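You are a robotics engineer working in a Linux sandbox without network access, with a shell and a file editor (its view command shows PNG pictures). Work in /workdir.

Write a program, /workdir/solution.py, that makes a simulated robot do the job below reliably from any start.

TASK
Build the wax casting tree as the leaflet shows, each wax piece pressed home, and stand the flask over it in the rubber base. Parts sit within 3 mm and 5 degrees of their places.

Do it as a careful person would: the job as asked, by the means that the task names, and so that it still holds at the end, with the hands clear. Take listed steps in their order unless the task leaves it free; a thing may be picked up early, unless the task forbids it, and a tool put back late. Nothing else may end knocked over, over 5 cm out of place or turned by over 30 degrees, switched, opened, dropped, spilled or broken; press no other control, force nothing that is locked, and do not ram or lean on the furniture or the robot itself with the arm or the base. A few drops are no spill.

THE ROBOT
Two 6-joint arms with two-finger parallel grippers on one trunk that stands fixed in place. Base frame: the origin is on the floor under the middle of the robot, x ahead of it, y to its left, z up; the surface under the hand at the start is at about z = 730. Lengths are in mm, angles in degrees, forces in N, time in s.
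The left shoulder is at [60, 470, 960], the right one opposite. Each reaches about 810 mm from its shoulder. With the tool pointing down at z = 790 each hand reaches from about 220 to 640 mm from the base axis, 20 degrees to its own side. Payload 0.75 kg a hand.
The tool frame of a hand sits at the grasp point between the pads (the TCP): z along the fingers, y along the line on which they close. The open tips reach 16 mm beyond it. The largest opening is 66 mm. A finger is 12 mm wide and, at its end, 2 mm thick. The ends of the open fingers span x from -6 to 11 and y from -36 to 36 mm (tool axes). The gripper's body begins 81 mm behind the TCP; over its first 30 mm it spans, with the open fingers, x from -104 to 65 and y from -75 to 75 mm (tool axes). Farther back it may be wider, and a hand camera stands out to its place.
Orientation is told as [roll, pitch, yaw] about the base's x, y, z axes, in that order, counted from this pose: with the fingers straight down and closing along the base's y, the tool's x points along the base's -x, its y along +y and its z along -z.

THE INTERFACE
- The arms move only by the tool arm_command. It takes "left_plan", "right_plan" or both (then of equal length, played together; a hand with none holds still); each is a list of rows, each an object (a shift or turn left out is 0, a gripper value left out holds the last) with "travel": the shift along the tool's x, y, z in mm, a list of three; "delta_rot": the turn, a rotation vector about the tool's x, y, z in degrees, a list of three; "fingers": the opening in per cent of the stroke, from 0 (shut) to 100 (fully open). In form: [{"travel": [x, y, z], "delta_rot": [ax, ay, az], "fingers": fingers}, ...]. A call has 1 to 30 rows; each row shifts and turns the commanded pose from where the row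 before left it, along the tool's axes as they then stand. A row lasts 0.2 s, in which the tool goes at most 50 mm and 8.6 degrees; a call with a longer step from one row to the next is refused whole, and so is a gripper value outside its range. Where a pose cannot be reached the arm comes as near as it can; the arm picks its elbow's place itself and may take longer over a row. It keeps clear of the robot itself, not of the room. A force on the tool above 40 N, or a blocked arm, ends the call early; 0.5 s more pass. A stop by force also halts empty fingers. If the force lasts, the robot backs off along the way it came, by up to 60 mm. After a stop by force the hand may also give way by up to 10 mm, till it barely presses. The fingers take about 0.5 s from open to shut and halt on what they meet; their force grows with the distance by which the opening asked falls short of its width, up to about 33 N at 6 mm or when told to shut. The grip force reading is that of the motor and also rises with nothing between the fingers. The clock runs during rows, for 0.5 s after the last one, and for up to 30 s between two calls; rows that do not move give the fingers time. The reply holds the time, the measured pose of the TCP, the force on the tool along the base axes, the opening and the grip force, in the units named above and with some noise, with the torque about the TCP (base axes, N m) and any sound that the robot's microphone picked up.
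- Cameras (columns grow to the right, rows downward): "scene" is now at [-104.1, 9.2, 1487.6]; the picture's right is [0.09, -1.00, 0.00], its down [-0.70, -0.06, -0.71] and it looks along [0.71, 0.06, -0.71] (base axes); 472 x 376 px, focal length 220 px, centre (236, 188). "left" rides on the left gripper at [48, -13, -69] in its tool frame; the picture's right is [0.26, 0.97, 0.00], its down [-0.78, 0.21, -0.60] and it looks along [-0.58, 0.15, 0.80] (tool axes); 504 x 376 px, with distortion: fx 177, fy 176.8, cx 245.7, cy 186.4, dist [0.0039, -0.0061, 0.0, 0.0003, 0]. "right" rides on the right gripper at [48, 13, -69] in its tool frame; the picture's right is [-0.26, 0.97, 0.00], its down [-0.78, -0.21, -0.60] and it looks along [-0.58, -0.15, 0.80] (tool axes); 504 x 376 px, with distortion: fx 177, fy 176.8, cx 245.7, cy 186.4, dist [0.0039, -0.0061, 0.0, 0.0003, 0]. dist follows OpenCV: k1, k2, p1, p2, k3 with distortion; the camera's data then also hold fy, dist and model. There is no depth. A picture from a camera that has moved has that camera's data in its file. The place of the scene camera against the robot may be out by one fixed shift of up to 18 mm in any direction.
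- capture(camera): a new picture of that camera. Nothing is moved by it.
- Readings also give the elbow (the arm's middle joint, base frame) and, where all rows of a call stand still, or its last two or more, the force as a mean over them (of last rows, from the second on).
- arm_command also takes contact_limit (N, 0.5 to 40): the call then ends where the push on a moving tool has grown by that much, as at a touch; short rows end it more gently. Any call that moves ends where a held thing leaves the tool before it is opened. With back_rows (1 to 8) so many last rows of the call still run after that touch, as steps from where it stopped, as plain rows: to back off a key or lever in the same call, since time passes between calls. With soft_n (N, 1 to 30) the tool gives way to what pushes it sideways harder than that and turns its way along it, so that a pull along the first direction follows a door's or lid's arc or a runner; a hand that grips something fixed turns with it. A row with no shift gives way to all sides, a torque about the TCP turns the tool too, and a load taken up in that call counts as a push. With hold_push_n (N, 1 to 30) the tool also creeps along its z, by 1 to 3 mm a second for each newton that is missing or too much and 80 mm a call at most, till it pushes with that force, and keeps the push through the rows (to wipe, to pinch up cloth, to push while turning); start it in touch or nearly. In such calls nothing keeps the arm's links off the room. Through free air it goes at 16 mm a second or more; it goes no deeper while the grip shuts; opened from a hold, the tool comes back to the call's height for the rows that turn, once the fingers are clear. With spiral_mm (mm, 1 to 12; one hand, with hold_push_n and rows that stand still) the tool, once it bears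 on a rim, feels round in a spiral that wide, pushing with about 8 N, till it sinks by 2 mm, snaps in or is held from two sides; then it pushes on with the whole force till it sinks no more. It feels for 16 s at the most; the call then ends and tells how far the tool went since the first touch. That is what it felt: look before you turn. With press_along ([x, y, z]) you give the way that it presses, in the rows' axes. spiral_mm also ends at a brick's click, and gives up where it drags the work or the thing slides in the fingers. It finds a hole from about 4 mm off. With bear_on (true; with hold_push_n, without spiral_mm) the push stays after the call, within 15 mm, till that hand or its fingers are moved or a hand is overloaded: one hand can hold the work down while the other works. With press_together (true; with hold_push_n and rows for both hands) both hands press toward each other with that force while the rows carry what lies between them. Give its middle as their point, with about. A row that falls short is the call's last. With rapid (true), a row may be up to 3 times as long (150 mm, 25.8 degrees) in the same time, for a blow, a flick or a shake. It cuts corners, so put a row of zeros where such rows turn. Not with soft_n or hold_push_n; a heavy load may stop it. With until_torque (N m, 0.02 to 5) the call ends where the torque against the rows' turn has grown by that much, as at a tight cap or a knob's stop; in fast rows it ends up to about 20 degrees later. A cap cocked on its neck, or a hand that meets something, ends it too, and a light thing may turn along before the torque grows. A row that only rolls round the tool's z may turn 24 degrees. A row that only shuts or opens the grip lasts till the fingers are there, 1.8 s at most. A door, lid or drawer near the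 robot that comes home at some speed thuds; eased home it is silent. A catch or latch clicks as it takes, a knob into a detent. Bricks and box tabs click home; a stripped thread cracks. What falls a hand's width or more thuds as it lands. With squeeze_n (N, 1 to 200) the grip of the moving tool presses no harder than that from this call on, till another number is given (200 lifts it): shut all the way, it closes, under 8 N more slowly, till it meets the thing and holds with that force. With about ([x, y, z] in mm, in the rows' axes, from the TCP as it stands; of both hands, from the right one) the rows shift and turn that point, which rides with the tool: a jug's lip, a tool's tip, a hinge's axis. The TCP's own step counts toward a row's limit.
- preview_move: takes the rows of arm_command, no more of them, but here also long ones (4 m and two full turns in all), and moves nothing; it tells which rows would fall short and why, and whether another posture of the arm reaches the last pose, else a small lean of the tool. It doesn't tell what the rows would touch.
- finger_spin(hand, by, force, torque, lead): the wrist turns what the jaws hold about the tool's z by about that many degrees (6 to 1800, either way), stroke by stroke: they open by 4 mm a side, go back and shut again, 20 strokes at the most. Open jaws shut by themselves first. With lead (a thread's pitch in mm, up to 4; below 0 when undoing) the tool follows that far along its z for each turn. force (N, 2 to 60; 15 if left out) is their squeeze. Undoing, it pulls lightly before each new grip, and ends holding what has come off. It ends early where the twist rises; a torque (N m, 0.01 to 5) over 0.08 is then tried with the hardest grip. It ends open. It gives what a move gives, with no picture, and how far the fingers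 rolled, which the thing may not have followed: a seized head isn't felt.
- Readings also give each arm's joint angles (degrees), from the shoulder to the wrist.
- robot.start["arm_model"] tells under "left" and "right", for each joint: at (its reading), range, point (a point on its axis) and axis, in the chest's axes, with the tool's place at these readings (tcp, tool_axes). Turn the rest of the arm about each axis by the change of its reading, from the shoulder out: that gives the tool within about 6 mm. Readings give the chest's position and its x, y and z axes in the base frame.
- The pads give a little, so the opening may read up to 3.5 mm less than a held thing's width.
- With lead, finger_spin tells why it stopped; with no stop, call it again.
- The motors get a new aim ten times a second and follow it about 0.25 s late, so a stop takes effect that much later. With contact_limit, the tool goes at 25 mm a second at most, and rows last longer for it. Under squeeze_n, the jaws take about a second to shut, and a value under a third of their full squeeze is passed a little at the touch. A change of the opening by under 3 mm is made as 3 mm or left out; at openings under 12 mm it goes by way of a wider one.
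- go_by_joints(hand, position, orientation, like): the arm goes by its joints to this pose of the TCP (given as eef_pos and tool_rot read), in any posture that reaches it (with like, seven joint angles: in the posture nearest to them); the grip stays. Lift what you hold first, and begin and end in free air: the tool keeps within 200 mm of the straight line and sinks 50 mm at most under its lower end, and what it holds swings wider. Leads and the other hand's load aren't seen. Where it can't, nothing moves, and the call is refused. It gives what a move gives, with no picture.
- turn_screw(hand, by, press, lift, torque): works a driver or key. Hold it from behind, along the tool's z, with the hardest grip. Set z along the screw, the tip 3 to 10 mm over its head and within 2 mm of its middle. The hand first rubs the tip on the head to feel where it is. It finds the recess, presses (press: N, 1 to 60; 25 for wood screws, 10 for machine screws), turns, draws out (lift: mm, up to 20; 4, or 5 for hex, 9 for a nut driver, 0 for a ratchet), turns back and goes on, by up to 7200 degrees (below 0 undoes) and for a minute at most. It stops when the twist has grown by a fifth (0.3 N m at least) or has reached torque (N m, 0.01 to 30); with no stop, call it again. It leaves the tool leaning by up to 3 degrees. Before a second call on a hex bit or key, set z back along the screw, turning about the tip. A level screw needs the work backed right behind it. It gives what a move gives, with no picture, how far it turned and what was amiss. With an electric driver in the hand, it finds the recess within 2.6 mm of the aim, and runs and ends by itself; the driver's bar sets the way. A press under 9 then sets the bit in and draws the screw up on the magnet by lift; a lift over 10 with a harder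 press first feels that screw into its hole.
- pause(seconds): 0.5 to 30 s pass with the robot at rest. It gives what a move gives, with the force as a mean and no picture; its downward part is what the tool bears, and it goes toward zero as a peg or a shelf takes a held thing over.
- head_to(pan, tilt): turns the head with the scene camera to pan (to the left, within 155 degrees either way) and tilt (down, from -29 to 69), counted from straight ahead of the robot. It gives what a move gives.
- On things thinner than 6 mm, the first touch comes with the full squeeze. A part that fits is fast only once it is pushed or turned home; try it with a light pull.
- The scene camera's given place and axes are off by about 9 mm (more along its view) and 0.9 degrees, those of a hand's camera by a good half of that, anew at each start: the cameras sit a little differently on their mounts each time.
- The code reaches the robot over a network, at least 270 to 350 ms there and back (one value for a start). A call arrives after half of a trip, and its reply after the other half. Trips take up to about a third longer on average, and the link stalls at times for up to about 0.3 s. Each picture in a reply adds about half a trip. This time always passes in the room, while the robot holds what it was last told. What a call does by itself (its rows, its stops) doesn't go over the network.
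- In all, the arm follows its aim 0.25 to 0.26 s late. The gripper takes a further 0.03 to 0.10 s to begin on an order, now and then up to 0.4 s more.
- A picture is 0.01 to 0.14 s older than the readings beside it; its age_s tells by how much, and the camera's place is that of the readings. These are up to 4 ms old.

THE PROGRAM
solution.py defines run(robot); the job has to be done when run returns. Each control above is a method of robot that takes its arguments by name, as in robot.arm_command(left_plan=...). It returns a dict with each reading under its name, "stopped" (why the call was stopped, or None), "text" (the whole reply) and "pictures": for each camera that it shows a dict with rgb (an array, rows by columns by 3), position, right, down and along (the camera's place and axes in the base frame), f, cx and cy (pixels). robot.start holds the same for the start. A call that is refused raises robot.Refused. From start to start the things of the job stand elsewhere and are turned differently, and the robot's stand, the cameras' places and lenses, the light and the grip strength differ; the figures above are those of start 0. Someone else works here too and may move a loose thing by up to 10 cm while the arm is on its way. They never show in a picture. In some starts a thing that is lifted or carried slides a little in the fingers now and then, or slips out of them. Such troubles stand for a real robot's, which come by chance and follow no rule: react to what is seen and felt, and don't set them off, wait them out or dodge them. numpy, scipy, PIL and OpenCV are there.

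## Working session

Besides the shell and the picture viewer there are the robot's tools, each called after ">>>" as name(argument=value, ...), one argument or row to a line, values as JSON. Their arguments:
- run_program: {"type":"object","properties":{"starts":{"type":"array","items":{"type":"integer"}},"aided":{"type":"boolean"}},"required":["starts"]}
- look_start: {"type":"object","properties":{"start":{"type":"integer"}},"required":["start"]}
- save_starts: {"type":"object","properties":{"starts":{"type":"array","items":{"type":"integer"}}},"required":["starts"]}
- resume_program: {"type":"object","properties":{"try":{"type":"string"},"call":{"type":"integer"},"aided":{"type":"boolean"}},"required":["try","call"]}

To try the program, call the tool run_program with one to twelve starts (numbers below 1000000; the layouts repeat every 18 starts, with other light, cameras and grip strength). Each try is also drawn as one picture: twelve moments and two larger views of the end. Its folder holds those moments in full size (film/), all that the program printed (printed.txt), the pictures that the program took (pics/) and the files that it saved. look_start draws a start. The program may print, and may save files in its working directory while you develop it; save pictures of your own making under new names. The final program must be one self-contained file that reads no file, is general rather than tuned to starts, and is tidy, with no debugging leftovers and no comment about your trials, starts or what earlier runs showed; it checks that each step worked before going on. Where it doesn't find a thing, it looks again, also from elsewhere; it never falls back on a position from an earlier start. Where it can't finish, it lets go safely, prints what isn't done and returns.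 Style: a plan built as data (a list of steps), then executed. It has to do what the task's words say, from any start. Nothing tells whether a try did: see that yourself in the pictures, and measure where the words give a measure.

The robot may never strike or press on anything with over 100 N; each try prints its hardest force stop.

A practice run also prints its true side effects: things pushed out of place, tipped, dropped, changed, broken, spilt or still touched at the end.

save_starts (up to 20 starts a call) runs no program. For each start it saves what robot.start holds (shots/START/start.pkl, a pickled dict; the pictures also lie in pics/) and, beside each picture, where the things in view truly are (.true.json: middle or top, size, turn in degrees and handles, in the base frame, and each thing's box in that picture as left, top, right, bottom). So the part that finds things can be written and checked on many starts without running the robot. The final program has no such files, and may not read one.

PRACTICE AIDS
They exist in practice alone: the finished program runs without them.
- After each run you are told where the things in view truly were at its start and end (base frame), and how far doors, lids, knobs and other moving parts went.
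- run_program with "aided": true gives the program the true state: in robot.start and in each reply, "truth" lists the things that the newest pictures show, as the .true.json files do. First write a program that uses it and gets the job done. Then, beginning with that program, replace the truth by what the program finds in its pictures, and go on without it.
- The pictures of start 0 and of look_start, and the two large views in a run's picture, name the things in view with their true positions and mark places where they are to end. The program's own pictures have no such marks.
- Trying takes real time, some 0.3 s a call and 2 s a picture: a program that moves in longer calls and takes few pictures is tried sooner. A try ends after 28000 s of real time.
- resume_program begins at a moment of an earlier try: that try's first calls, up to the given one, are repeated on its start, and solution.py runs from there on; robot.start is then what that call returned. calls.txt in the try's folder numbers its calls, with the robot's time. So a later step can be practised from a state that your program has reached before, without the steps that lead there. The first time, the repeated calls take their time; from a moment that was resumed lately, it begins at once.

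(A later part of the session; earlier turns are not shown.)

View /workdir/v/a.png

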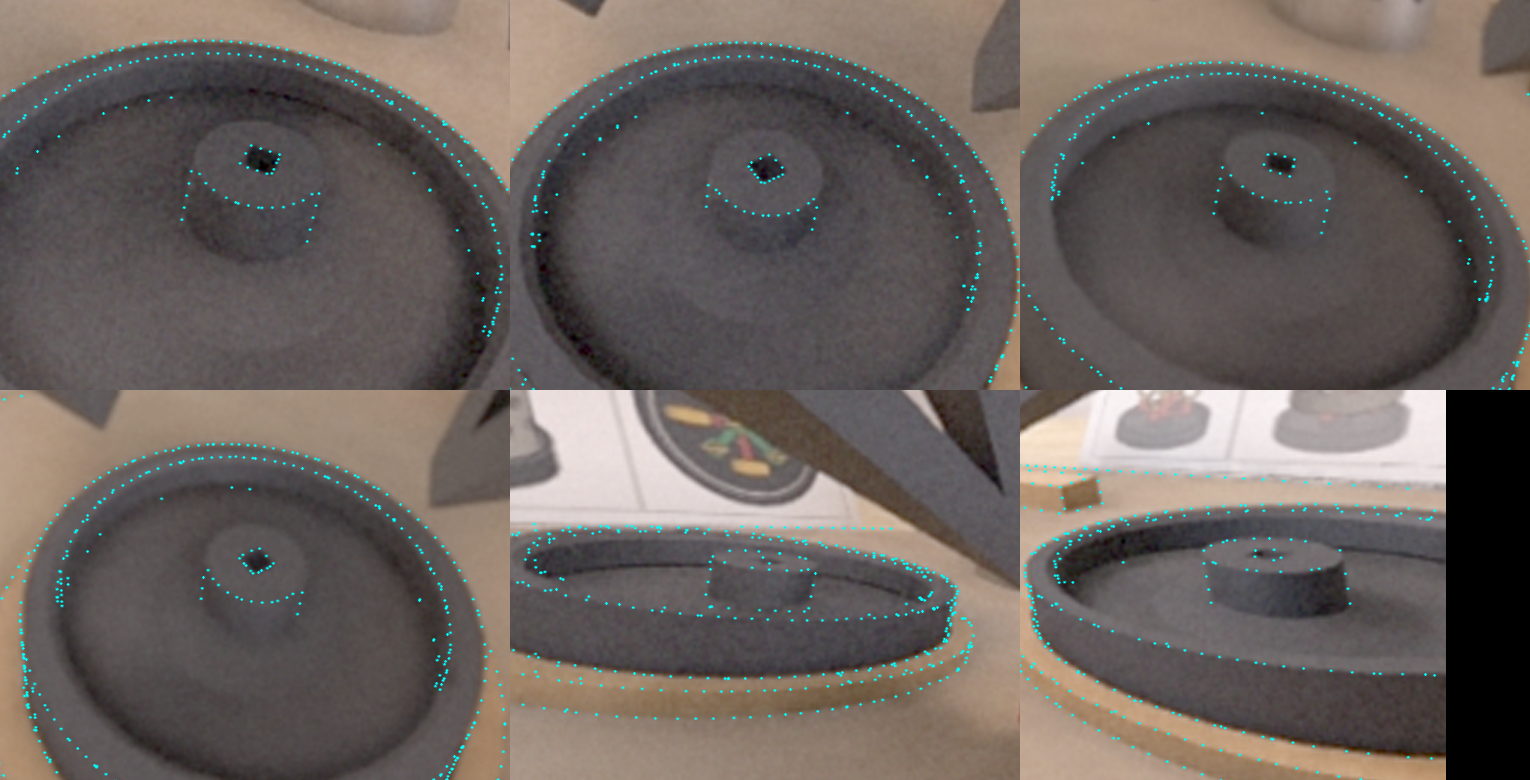

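```bash
cd /workdir; ls; wc -l src/*; cat src/a_geometry.py src/b_models.py
```

```text
ba.py
dev.py
e1.py
e2.py
e3.py
e4.py
e5.py
e6.py
env.py
fing.pkl
fits12.pkl
fits30.pkl
kin.py
kit0.py
lib0.py
lib1.py
mk.sh
pics
runs
shots
show.py
solution.py
src
start0
t1.pkl
t1.py
t10.py
t11.py
t2.pkl
t2.py
t3.py
t4.py
t5.py
t6.py
t7.py
t8.py
t9.py
tools.py
v
vis.py
x1.py
  193 src/a_geometry.py
   76 src/b_models.py
   92 src/c_belief.py
  202 src/d_vision.py
  264 src/e_arm.py
   37 src/f_world.py
  864 total
"""Builds the wax casting tree and stands the flask over it.

Every thing is a solid model whose outline is fitted to the camera pictures. One Kalman filter
holds the places of the things together with the errors of the arms and of the cameras.
Lengths are in mm and joint angles in degrees.
"""
import itertools

import cv2
import numpy as np
from scipy.linalg import block_diag
from scipy.spatial import ConvexHull
from scipy.spatial.transform import Rotation

# ------------------------------------------------------------------------------------ geometry

EX, EY, EZ = np.eye(3)
DEG = np.pi / 180


class Trouble(Exception):
    """A step could not be done."""


def unit(v):
    return v / np.maximum(np.linalg.norm(v, axis=-1, keepdims=True), 1e-12)


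def skew(v):
    return np.array([[0, -v[2], v[1]], [v[2], 0, -v[0]], [-v[1], v[0], 0]])


def turn(vector):
    """The rotation matrix of a rotation vector in radians."""
    angle = max(np.linalg.norm(vector), 1e-12)
    K = skew(np.asarray(vector) / angle)
    return np.eye(3) + np.sin(angle) * K + (1 - np.cos(angle)) * K @ K


def pose(R=np.eye(3), p=(0, 0, 0)):
    T = np.eye(4)
    T[:3, :3], T[:3, 3] = R, p
    return T


def shift(x=0, y=0, z=0):
    return pose(p=(x, y, z))


def spin(degrees, axis=EZ):
    return pose(turn(axis * degrees * DEG))


def inverse(T):
    return pose(T[:3, :3].T, -T[:3, :3].T @ T[:3, 3])


def carry(T, points):
    return np.asarray(points) @ T[:3, :3].T + T[:3, 3]


def twist(x):
    return pose(turn(x[3:]), x[:3])


def untwist(T):
    return np.r_[T[:3, 3], Rotation.from_matrix(T[:3, :3]).as_rotvec()]


def adjoint(T):
    R = T[:3, :3]
    return np.block([[R, skew(T[:3, 3]) @ R], [np.zeros((3, 3)), R]])


def between(A, B, share):
    return A @ twist(share * untwist(inverse(A) @ B))


def heading(T):
    return np.arctan2(T[1, 0], T[0, 0]) / DEG


def angle_between(a, b):
    return np.arccos(np.clip(unit(a) @ unit(b), -1, 1)) / DEG


def wrap(angle, period=360):
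    return (angle + period / 2) % period - period / 2


def spread(mm, degrees):
    """Six standard deviations of a pose; each argument is one number or three."""
    return np.r_[np.ones(3) * mm, np.ones(3) * degrees * DEG]


def box(xs, ys, zs):
    return np.array(list(itertools.product(xs, ys, zs)), float)


def circle(radius, sides):
    t = np.arange(sides + 1) * 2 * np.pi / sides
    return radius * (1 + (np.pi / sides) ** 2 / 3) * np.c_[np.cos(t), np.sin(t)]


def rod(a, b, radius, end_radius=None, sides=16):
    a, b = np.array(a, float), np.array(b, float)
    along = unit(b - a)
    across = unit(np.cross(along, EY if abs(along[1]) < 0.9 else EX))
    rim = circle(1, sides)[1:] @ [across, np.cross(along, across)]
    return np.vstack([a + radius * rim, b + (end_radius or radius) * rim])


def post(x, y, low, high, radius, end_radius=None, sides=16):
    return rod([x, y, low], [x, y, high], radius, end_radius, sides)


def lathe(section, sides):
    """The convex pieces of a ring whose section is given as (radius, z) corners."""
    rims = np.array([np.c_[circle(r, sides), np.full(sides + 1, z)] for r, z in section])
    return [rims[:, i:i + 2].reshape(-1, 3) for i in range(sides)]


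def tube(inner, outer, low, high, sides=36):
    return lathe(list(itertools.product((inner, outer), (low, high))), sides)


def loft(sections):
    return [np.vstack(pair) for pair in zip(sections, sections[1:])]


class Shape:
    """A solid made of convex parts, given as (material, list of corner arrays) pairs."""

    def __init__(self, *groups):
        self.parts = [corners for _, parts in groups for corners in parts]
        self.material = np.array([material for material, parts in groups for _ in parts])
        planes, balls, edges = [], [], []
        for number, corners in enumerate(self.parts):
            hull = ConvexHull(corners)
            normals = hull.equations[:, :3]
            planes.append(hull.equations[np.unique(hull.equations.round(4) + 0.0, axis=0, return_index=True)[1]])
            middle = (corners.min(0) + corners.max(0)) / 2
            balls.append([*middle, np.linalg.norm(corners - middle, axis=1).max()])
            edges += [[*corners[face[i - 1]], *corners[face[i - 2]], *normals[f], *normals[other], number]
                      for f, face in enumerate(hull.simplices) for i, other in enumerate(hull.neighbors[f])
                      if other > f and normals[f] @ normals[other] < 0.99999]
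        most = max(map(len, planes))
        self.planes = np.array([np.vstack([p, np.tile(p[0], (most - len(p), 1))]) for p in planes])
        self.balls, self.edges = np.array(balls), np.array(edges)
        self.corners = np.vstack(self.parts)
        self.middle = (self.corners.min(0) + self.corners.max(0)) / 2
        self.radius = np.linalg.norm(self.corners - self.middle, axis=1).max()

    def cast(self, eye, rays):
        """Distance, material and surface normal where each ray first meets the solid."""
        offset, radius = self.balls[:, :3] - eye, self.balls[:, 3]
        along = rays @ offset.T
        ray, part = np.nonzero(((offset ** 2).sum(1) - along ** 2 < radius ** 2) & (along > -radius))
        slope = np.einsum("nfj,nj->nf", self.planes[part, :, :3], rays[ray])
        slope[np.abs(slope) < 1e-9] = 1e-9
        cross = -(self.planes @ np.r_[eye, 1])[part] / slope
        entries = np.where(slope < 0, cross, -1e9)
        entry = entries.max(1)
        hit = np.flatnonzero((entry > 0) & (entry < np.where(slope > 0, cross, 1e9).min(1)))
        hit = hit[np.argsort(-entry[hit])]
        return ray[hit], entry[hit], self.material[part[hit]], self.planes[part[hit], entries[hit].argmax(1), :3]

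    def outline(self, eye, step):
        """Points on the outline and the creases, a given angle apart, with their outward normals."""
        a, b, first, second = np.split(self.edges[:, :12], 4, axis=1)
        front, other = ((eye - a) * first).sum(1) > 0, ((eye - a) * second).sum(1) > 0
        keep = (front != other) | (front & ((first * second).sum(1) < 0.5))
        a, b, outward, part = a[keep], b[keep], (first + second)[keep], self.edges[keep, 12].astype(int)
        length = np.linalg.norm(unit(a - eye) - unit(b - eye), axis=1) / step
        ends = np.r_[0, np.cumsum(length)]
        at = np.arange(0.5, ends[-1])
        i = np.searchsorted(ends, at) - 1
        points = a[i] + ((at - ends[i]) / length[i])[:, None] * (b - a)[i]
        normals = unit(np.cross((b - a)[i], points - eye))
        normals *= np.sign((normals * outward[i]).sum(1) + 1e-9)[:, None]
        return points, normals, self.material[part[i]]

    def clearance(self, points, radii, within):
        """A lower bound of the distance between the solid and a set of balls."""
        near = np.linalg.norm(points - self.middle, axis=1) - radii < self.radius + within
        points, radii = points[near], radii[near]
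        rough = np.linalg.norm(points[:, None] - self.balls[:, :3], axis=2) - self.balls[:, 3]
        i, part = np.nonzero(rough - radii[:, None] < within)
        planes = self.planes[part]
        distance = (np.einsum("nfj,nj->nf", planes[..., :3], points[i]) + planes[..., 3]).max(1)
        return (np.maximum(distance, rough[i, part]) - radii[i]).min(initial=within)


# -------------------------------------------------------------------------------------- models

ROOM, TABLE, BOARD, WOOD, YELLOW, RED, GREEN, RUBBER, STEEL, HOLE, FINGER, ROBOT = range(12)
# How each material looks beside the board: log(R/G), log(G/B) and a share of log brightness.
LOOKS = np.array([[-0.15, -0.15, 0.2], [-0.05, 0.1, 0.25], [0, 0, 0], [0.15, 0.2, 0.1], [0.05, 0.7, 0.15],
                  [0.9, -0.15, -0.1], [-0.9, 0.25, 0.05], [-0.25, -0.25, -0.35], [-0.2, -0.2, 0],
                  [0, 0, -0.7], [-0.25, -0.25, -0.35], [-0.25, -0.25, -0.35]])

PEG = 9.0
BOSS_TOP, BASE_FLOOR, RACK_TOP = 22.0, 8.0, 14.0
RED_TOP, RED_CUP_TOP, GREEN_TOP, GREEN_CUP_TOP = 45.5, 29.2, 53.5, 40.3
RED_CUPS = [(27, 0), (0, 27), (-27, 0), (0, -27)]
GREEN_CUPS = [(17.7, 17.7), (-17.7, 17.7), (-17.7, -17.7), (17.7, -17.7)]
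RACKS = {"ring": [(-110, y) for y in (290, 240, 190, 140)],
         "leaf": [(-20, y) for y in (290, 240, 190, 140)],
         "fan": [(70, 190)]}
PUCKS = [(-105, -135), (-105, -225)]
FLASK_RADIUS, FLASK_HEIGHT = 44.5, 140.0


def round_hole(x, y, z):
    return post(x, y, z - 0.1, z + 0.05, 2.2, sides=12)


def square_hole(x, y, z):
    return box((x - 3.1, x + 3.1), (y - 3.1, y + 3.1), (z - 0.1, z + 0.05))


def tier(colour, trunk, hole, cups, cup_top):
    low = cup_top - 12.3
    return Shape((colour, [box((-2.7, 2.7), (-2.7, 2.7), (0, PEG)), *trunk]),
                 (colour, [post(x, y, low, cup_top, 5.1) for x, y in cups]),
                 (colour, [rod([0, 0, low - 4.9], [x, y, low + 0.5], 2.3, sides=8) for x, y in cups]),
                 (HOLE, [hole] + [round_hole(x, y, cup_top) for x, y in cups]))


def flat_piece(blade):
    return Shape((YELLOW, [post(0, 0, 0, PEG, 2, sides=12), post(0, 0, PEG, 13, 3.5, 2.2, sides=12), *blade]))


def blade(half_thickness, widths):
    return loft([box((-half_thickness, half_thickness), (-w, w), (z,)) for z, w in widths])


def finger(side, grow=0.0):
    """One finger in the tool's frame, with the jaws shut."""
    sections = [(16 + grow, -1.2, 7.9, 1.1), (-20, -13.6, 15.4, 17.1), (-38, -19.6, 19.2, 24.4),
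                (-48, -23, 28.1, 25.4), (-54, -25, 27.8, 26), (-60, -23.5, 23.2, 27.9), (-81, -17, 17, 26)]
    parts = loft([box((far - grow, near + grow), side * np.array([1.55 - 0.09 * z - grow, back + grow]), (z,))
                  for z, far, near, back in sections])
    return Shape((ROBOT if grow else FINGER, parts[:2]), (ROBOT, parts[2:]))


SHAPES = {
    "board": Shape((BOARD, [box((-180, 140), (-330, 330), (-9, 0))]),
                   (WOOD, [box((x - 11, x + 11), (120, 310), (0, RACK_TOP)) for (x, _), *_ in RACKS.values()]),
                   (WOOD, tube(53, 59.5, 0, 6) + [post(x, y, 0, RACK_TOP, 14) for x, y in PUCKS]),
                   (HOLE, [round_hole(x, y, RACK_TOP) for holes in RACKS.values() for x, y in holes]),
                   (HOLE, [square_hole(x, y, RACK_TOP) for x, y in PUCKS])),
    "base": Shape((RUBBER, tube(45.5, 52, 0, 20) + [post(0, 0, 0, BASE_FLOOR, 48), post(0, 0, 0, BOSS_TOP, 12)]),
                  (HOLE, [square_hole(0, 0, BOSS_TOP)])),
    "red": tier(RED, [post(0, 0, PEG, RED_TOP, 5.9), post(0, 0, 34, RED_TOP, 6.95)],
                square_hole(0, 0, RED_TOP), RED_CUPS, RED_CUP_TOP),
    "green": tier(GREEN, [post(0, 0, PEG, GREEN_TOP, 5.9)], round_hole(0, 0, GREEN_TOP), GREEN_CUPS, GREEN_CUP_TOP),
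    "ring": flat_piece([carry(shift(z=25) @ spin(90, EY), part) for part in
                        lathe([(8.8, -2.5), (8.8, 2.5), (10, -3), (10, 3), (10.9, -2.3), (10.9, 2.3)], 20)]),
    "leaf": flat_piece(blade(1.5, [(13, 1.5), (16, 3.8), (20, 6.8), (25, 8.5), (30, 7.7), (35, 6), (39, 3.3),
                                   (42.3, 0.3)])),
    "fan": flat_piece(blade(1.5, [(13, 1.6), (18, 2.8), (24, 4.8), (30, 8.3), (35, 11.2), (38, 8.9), (40.2, 2.1)])),
    "flask": Shape((STEEL, tube(FLASK_RADIUS - 1.5, FLASK_RADIUS, 0, FLASK_HEIGHT))),
    "table": Shape((TABLE, [box((-215, 330), (-370, 900), (-40, -9))])),
    "leaflet": Shape((ROOM, [np.vstack([box((150, 230), (-330, 330), (-9,)), box((200, 230), (-330, 330), (265,))])])),
    "platform": Shape((ROBOT, [box((-300, 203), (-630, 630), (755, 835))])),
}
```

```bash
cd /workdir; cat src/c_belief.py src/d_vision.py
```

```text
# -------------------------------------------------------------------------------------- belief

class Belief:
    """The covariance of all that is uncertain. Each node owns some entries of the error state."""

    def __init__(self):
        self.nodes, self.P = [], np.zeros((0, 0))

    def add(self, node, sigma):
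        self.nodes.append(node)
        self.P = block_diag(self.P, np.diag(sigma ** 2))
        return slice(len(self.P) - len(sigma), len(self.P))

    def root(self):
        values, vectors = np.linalg.eigh(self.P)
        return vectors * np.sqrt(np.maximum(values, 0))

    def correct(self, x, P):
        for node in self.nodes:
            node.absorb(x[node.slot])
        self.P = (P + P.T) / 2

    def measure(self, H, error, sigma):
        gain = self.P @ H.T @ np.linalg.inv(H @ self.P @ H.T + np.diag(sigma ** 2))
        self.correct(gain @ error, self.P - gain @ H @ self.P)


class Frame:
    """A pose on a parent frame; with sigma it is uncertain and part of the belief."""

    def __init__(self, belief, parent, T, sigma=None):
        self.belief, self.parent, self.T = belief, parent, T
        self.slot = None if sigma is None else belief.add(self, sigma)

    def absorb(self, x):
        self.T = self.T @ twist(x)

    def world(self, x=None):
        T = self.T if x is None or self.slot is None else self.T @ twist(x[self.slot])
        return self.parent.world(x) @ T if self.parent else T

    @property
    def position(self):
        return self.world()[:3, 3]

    def jacobian(self):
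        """The twist of this frame, in the world's axes, for each entry of the error state."""
        J = self.parent.jacobian() if self.parent else np.zeros((6, len(self.belief.P)))
        if self.slot is not None:
            J[:, self.slot] += adjoint(self.world())
        return J

    def doubt(self, other):
        """The standard deviations of this frame's pose against another frame."""
        J = adjoint(inverse(self.world())) @ (self.jacobian() - other.jacobian())
        return np.sqrt(np.diag(J @ self.belief.P @ J.T))

    def loosen(self, sigma, at=np.eye(4)):
        """Allows for an unknown movement, told in the axes of the local pose `at`."""
        A = adjoint(at) * sigma
        self.belief.P[self.slot, self.slot] += A @ A.T

    def reset(self, parent, T, sigma, at=np.eye(4)):
        self.parent, self.T = parent, T
        self.belief.P[self.slot, :] = self.belief.P[:, self.slot] = 0
        self.loosen(sigma, at)

    def attach(self, parent):
        """Hands the frame over to another parent without moving it."""
        T, F = self.world(), np.eye(len(self.belief.P))
        F[self.slot] = adjoint(inverse(T)) @ (self.jacobian() - parent.jacobian())
        self.belief.P = F @ self.belief.P @ F.T
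        self.parent, self.T = parent, inverse(parent.world()) @ T

    def pin(self, T, sigma, at=np.eye(4)):
        """Takes the pose on the parent to be T, as firmly as sigma says in the axes of `at`."""
        H = np.zeros((6, len(self.belief.P)))
        H[:, self.slot] = adjoint(inverse(at))
        self.belief.measure(H, untwist(inverse(self.T @ at) @ T @ at), sigma)


class Body(Frame):
    def __init__(self, belief, name, shape, parent, T, sigma=None):
        super().__init__(belief, parent, T, sigma)
        self.name, self.shape = name, shape
        self.support = self.samples = 0

    @property
    def middle(self):
        return carry(self.world(), self.shape.middle)


# -------------------------------------------------------------------------------------- vision

def first_hits(bodies, poses, eye, rays):
    """Distance, material and normal of the first surface along each ray."""
    distance, material, normal = np.full(len(rays), 1e9), np.full(len(rays), ROOM), np.zeros_like(rays)
    for body, T in zip(bodies, poses):
        offset, radius = carry(T, body.shape.middle) - eye, body.shape.radius
        near = np.flatnonzero(offset @ offset - (rays @ offset) ** 2 < radius ** 2)
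        if len(near):
            ray, far, stuff, facing = body.shape.cast(carry(inverse(T), eye), rays[near] @ T[:3, :3])
            closer = far < distance[near[ray]]
            i = near[ray[closer]]
            distance[i], material[i], normal[i] = far[closer], stuff[closer], facing[closer] @ T[:3, :3].T
    return distance, material, normal


class Outline:
    """The visible edge points of one body, in its own frame, with the change of look across each."""

    def __init__(self, body, points, normals, contrast):
        self.body, self.points, self.normals, self.contrast = body, points, normals, contrast


class View:
    """A picture, taken by a camera whose pose is a frame of the belief."""

    def __init__(self, picture, camera):
        self.camera, self.rgb = camera, picture["rgb"]
        self.focal = np.array([picture["f"], picture.get("fy", picture["f"])])
        self.centre = np.array([picture["cx"], picture["cy"]])
        self.distortion = np.array(picture.get("dist", np.zeros(5)), float)
        self.size = np.array(self.rgb.shape[1::-1])
        self.colour = cv2.GaussianBlur(self.rgb.astype(np.float32), (0, 0), 0.6)
        r, g, b = np.log(self.colour + 8).transpose(2, 0, 1)
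        self.looks = {0: np.dstack([r - g, g - b, (r + g) * 0.175])}
        self.noise = max(1.5, np.median(np.linalg.norm(self.colour[:, 2:] - self.colour[:, :-2], axis=2)) / 2)

    def pixels(self, points):
        """Projects points given in the camera's frame."""
        x, y = np.moveaxis(points[..., :2] / np.maximum(points[..., 2:], 1e-3), -1, 0)
        k1, k2, p1, p2, k3 = self.distortion
        r = np.minimum(x * x + y * y, 4)
        g = 1 + r * (k1 + r * (k2 + r * k3))
        bent = [x * g + 2 * p1 * x * y + p2 * (r + 2 * x * x), y * g + 2 * p2 * x * y + p1 * (r + 2 * y * y)]
        return np.stack(bent, -1) * self.focal + self.centre

    def project(self, points):
        return self.pixels(carry(inverse(self.camera.world()), points))

    def rays(self, pixels):
        plain = (np.reshape(pixels, (-1, 1, 2)) - self.centre) / self.focal
        plain = cv2.undistortPoints(plain, np.eye(3), self.distortion)[:, 0]
        return unit(np.c_[plain, np.ones(len(plain))]) @ self.camera.world()[:3, :3].T

    def inside(self, pixels, margin=4):
        return ((pixels >= margin) & (pixels < self.size - margin)).all(-1)

    def look(self, blur):
        if blur not in self.looks:
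            self.looks[blur] = cv2.GaussianBlur(self.looks[0], (0, 0), blur)
        return self.looks[blur]

    @staticmethod
    def at(image, pixels):
        return cv2.remap(image, pixels.astype(np.float32), None, cv2.INTER_LINEAR, borderMode=cv2.BORDER_REPLICATE)

    def outlines(self, wanted, scene, x=None):
        camera = self.camera.world(x)
        eye, poses, found = camera[:3, 3], [body.world(x) for body in scene], []
        for body in wanted:
            T = body.world(x)
            step = 1.5 if body.shape.radius < 50 else 3.5
            points, normals, inner = body.shape.outline(carry(inverse(T), eye), step / self.focal[0])
            seen = carry(inverse(camera) @ T, points)
            keep = (seen[:, 2] > 15) & self.inside(self.pixels(seen))
            found.append((points[keep], normals[keep], inner[keep], T))
        sight = np.vstack([carry(T, points) - eye for points, _, _, T in found])
        side = np.vstack([normals @ T[:3, :3].T for _, normals, _, T in found]) / self.focal[0]
        inner = np.concatenate([item[2] for item in found])
        far, rays = np.linalg.norm(sight, axis=1), unit(sight)
        hits = first_hits(scene, poses, eye, unit(np.vstack([rays, rays - side, rays + 1.5 * side])))
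        distance, material, normal = (a.reshape(3, len(rays), *a.shape[1:]) for a in hits)
        crease = np.isin(inner, (WOOD, BOARD, RUBBER)) & ((normal[1] * normal[2]).sum(1) < 0.5)
        visible = (distance[0] > far - 0.3) & (material[1] == inner) & ((material[2] != inner) | crease)
        visible &= (distance[2] > far * 0.95 - 3) & (material[2] != ROBOT) & (inner != ROBOT)
        contrast = LOOKS[inner] - LOOKS[material[2]]
        cuts = np.cumsum([len(item[0]) for item in found])[:-1]
        return [Outline(body, points[ok], normals[ok], change[ok]) for body, (points, normals, _, _), ok, change
                in zip(wanted, found, np.split(visible, cuts), np.split(contrast, cuts)) if ok.sum() >= 8]

    def linearize(self, outline, T):
        """Pixels, outward directions and pixel shifts per twist of an outline at pose T in the camera."""
        seen = carry(T, outline.points)
        pixels = self.pixels(seen)
        slopes = np.stack([self.pixels(seen + 0.01 * axis) - pixels for axis in T[:3, :3].T], -1) / 0.01
        along = np.cross(outline.normals, unit(seen) @ T[:3, :3])
        across = unit(np.einsum("nij,nj->ni", slopes, along))[:, ::-1] * [1, -1]
        across *= np.sign(np.einsum("ni,nij,nj->n", across, slopes, outline.normals))[:, None]
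        return pixels, across, np.concatenate([slopes, np.cross(outline.points[:, None], slopes)], -1)

    def agreement(self, pixels, across, contrast, blur):
        """How well the picture changes across edge points as their materials lead one to expect."""
        image, step = self.look(blur), across * max(1.3, 1.2 * blur)
        change = self.at(image, pixels - step) - self.at(image, pixels + step)
        return (change * contrast).sum(-1) / np.maximum((contrast ** 2).sum(-1), 0.05) ** 0.75

    def edges(self, pixels, across, contrast, reach):
        """The distance from each point to the nearest fitting edge, and that edge's worth."""
        steps = np.arange(-np.ceil(reach) - 1, np.ceil(reach) + 1.1, 0.5)
        line, along = pixels[:, None] + across[:, None] * steps[:, None], across[:, None, ::-1] * [0.7, -0.7]
        profile = sum(self.at(self.colour, line + k * along) for k in (-1, 0, 1)) / 3
        slope = np.linalg.norm(profile[:, 2:] - profile[:, :-2], axis=2)
        before, peak, after = slope[:, :-2], slope[:, 1:-1], slope[:, 2:]
        fitting = np.clip(self.agreement(line[:, 2:-2], across[:, None], contrast[:, None], 0) / 0.2, 0, 1)
        fitting[~contrast.any(1)] = 0.5
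        worth = fitting * np.clip(peak / self.noise / 3 - 0.2, 0, 1) * (peak >= before) * (peak > after)
        rank = worth * np.sqrt(peak) * np.exp(-0.5 * (steps[2:-2] / reach) ** 2)
        best = np.arange(len(pixels)), rank.argmax(1)
        bend = np.minimum(before - 2 * peak + after, -1e-6)[best]
        return steps[2:-2][best[1]] + np.clip(0.25 * (before - after)[best] / bend, -0.5, 0.5), worth[best]

    def search(self, outlines, gains, rng):
        """A coarse search among the likely states for the one that puts the outlines on edges."""
        rows = []
        for outline, gain in zip(outlines, gains):
            pixels, across, shifts = self.linearize(outline, inverse(self.camera.world()) @ outline.body.world())
            usable = np.flatnonzero(outline.contrast.any(1))
            pick = usable[::1 + len(usable) // int(4 * np.sqrt(len(usable)) + 1)]
            rows.append((pixels[pick], across[pick], outline.contrast[pick], shifts[pick] @ gain))
        pixels, across, contrast, shifts = map(np.concatenate, zip(*rows))
        if len(pixels) < 8:
            return np.zeros(shifts.shape[2])
        flat = shifts.reshape(-1, shifts.shape[2])
        power, axes = np.linalg.eigh(flat.T @ flat / len(pixels))
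        size, axes = np.sqrt(power[power > 0.1]), axes[:, power > 0.1]
        if size.max(initial=0) < 1:
            return np.zeros(shifts.shape[2])
        shifts = (flat @ axes).T.astype(np.float32)
        states = rng.standard_normal((1500, len(size))) * 1.3
        for blur in [b for b in (6, 4, 4, 3, 2, 2) if b < size.max()] + [1, 1, 0, 0]:
            states[0] = 0
            moved = pixels + (states @ shifts).reshape(len(states), -1, 2)
            score = (np.clip(self.agreement(moved, across, contrast, blur) * 2.5, -0.3, 1) * self.inside(moved, 0))
            best = states[np.argsort((states ** 2).sum(1) - score.mean(1) * 150)[:25]]
            jitter = rng.standard_normal((500, len(size))) * np.minimum(0.6, max(blur, 0.7) * 0.6 / size)
            states = np.vstack([best[:1], best, best[rng.integers(25, size=500)] + jitter * rng.random((500, 1))])
        return axes @ best[0]

    def fit(self, wanted, scene, rng, needed=()):
        """Updates the belief from this picture; nothing changes unless the needed bodies are found."""
        belief = self.camera.belief
        count = len(belief.P)
        for body in wanted:
            body.support = body.samples = 0
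        outlines = self.outlines(wanted, scene)
        if not outlines:
            return not needed
        root, own = belief.root(), self.camera.jacobian()
        gains = {body: adjoint(inverse(body.world())) @ (body.jacobian() - own) @ root for body in wanted}
        state = self.search(outlines, [gains[o.body] for o in outlines], rng)
        slack = {body: np.zeros(7) for body in wanted}
        for round_, reach in enumerate((3.5, 3, 2.5, 2, 1.5, 1.5, 1.5)):
            x = root @ state
            if round_ in (0, 3):
                outlines = self.outlines(wanted, scene, x)
            camera, terms = inverse(self.camera.world(x)), []
            H, g = np.eye(count), -state
            for outline in outlines:
                body = outline.body
                term = self.evidence(outline, camera @ body.world(x), slack[body], reach)
                if round_ < 3 or body.support > 0.25:
                    terms.append((body, *term))
            for body, A, b, floor in terms:
                ease = A[:6] @ np.linalg.inv(A + np.diag(floor ** -2))
                H += gains[body].T @ (A[:6, :6] - ease @ A[:, :6]) @ gains[body]
                g = g + gains[body].T @ (b[:6] - ease @ b)
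            step = np.linalg.solve(H, g)
            state = state + step
            for body, A, b, floor in terms:
                slack[body] = np.linalg.solve(A + np.diag(floor ** -2), b - A[:, :6] @ gains[body] @ step)
        self.surprise = state @ state
        if any(body.support < 0.4 for body in needed):
            return False
        belief.correct(root @ state, root @ np.linalg.solve(H, root.T))
        return True

    def evidence(self, outline, T, slack, reach):
        """Normal equations for a body's twist and for a swelling of its outline, with their noise floor."""
        body = outline.body
        pixels, across, shifts = self.linearize(outline, T)
        J = np.c_[np.einsum("ni,nij->nj", across, shifts), outline.contrast.any(1)]
        expected = J @ slack
        error, worth = self.edges(pixels + across * expected[:, None], across, outline.contrast, reach)
        weight = worth / (1 + (error / (0.6 * reach)) ** 2) ** 2
        body.samples = outline.contrast.any(1).sum()
        body.support = (worth * (np.abs(error) < 1))[outline.contrast.any(1)].sum() / max(body.samples, 1)
        weight *= min(1, np.sqrt(100 / len(weight))) / 0.6 ** 2
        distance = np.linalg.norm(carry(T, outline.points), axis=1).mean()
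        floor = np.r_[spread(distance * 6e-4, 0.15 if body.shape.radius < 50 else 0.03), 0.2]
        return J.T @ (J * weight[:, None]), J.T @ (weight * (error + expected)), floor
```

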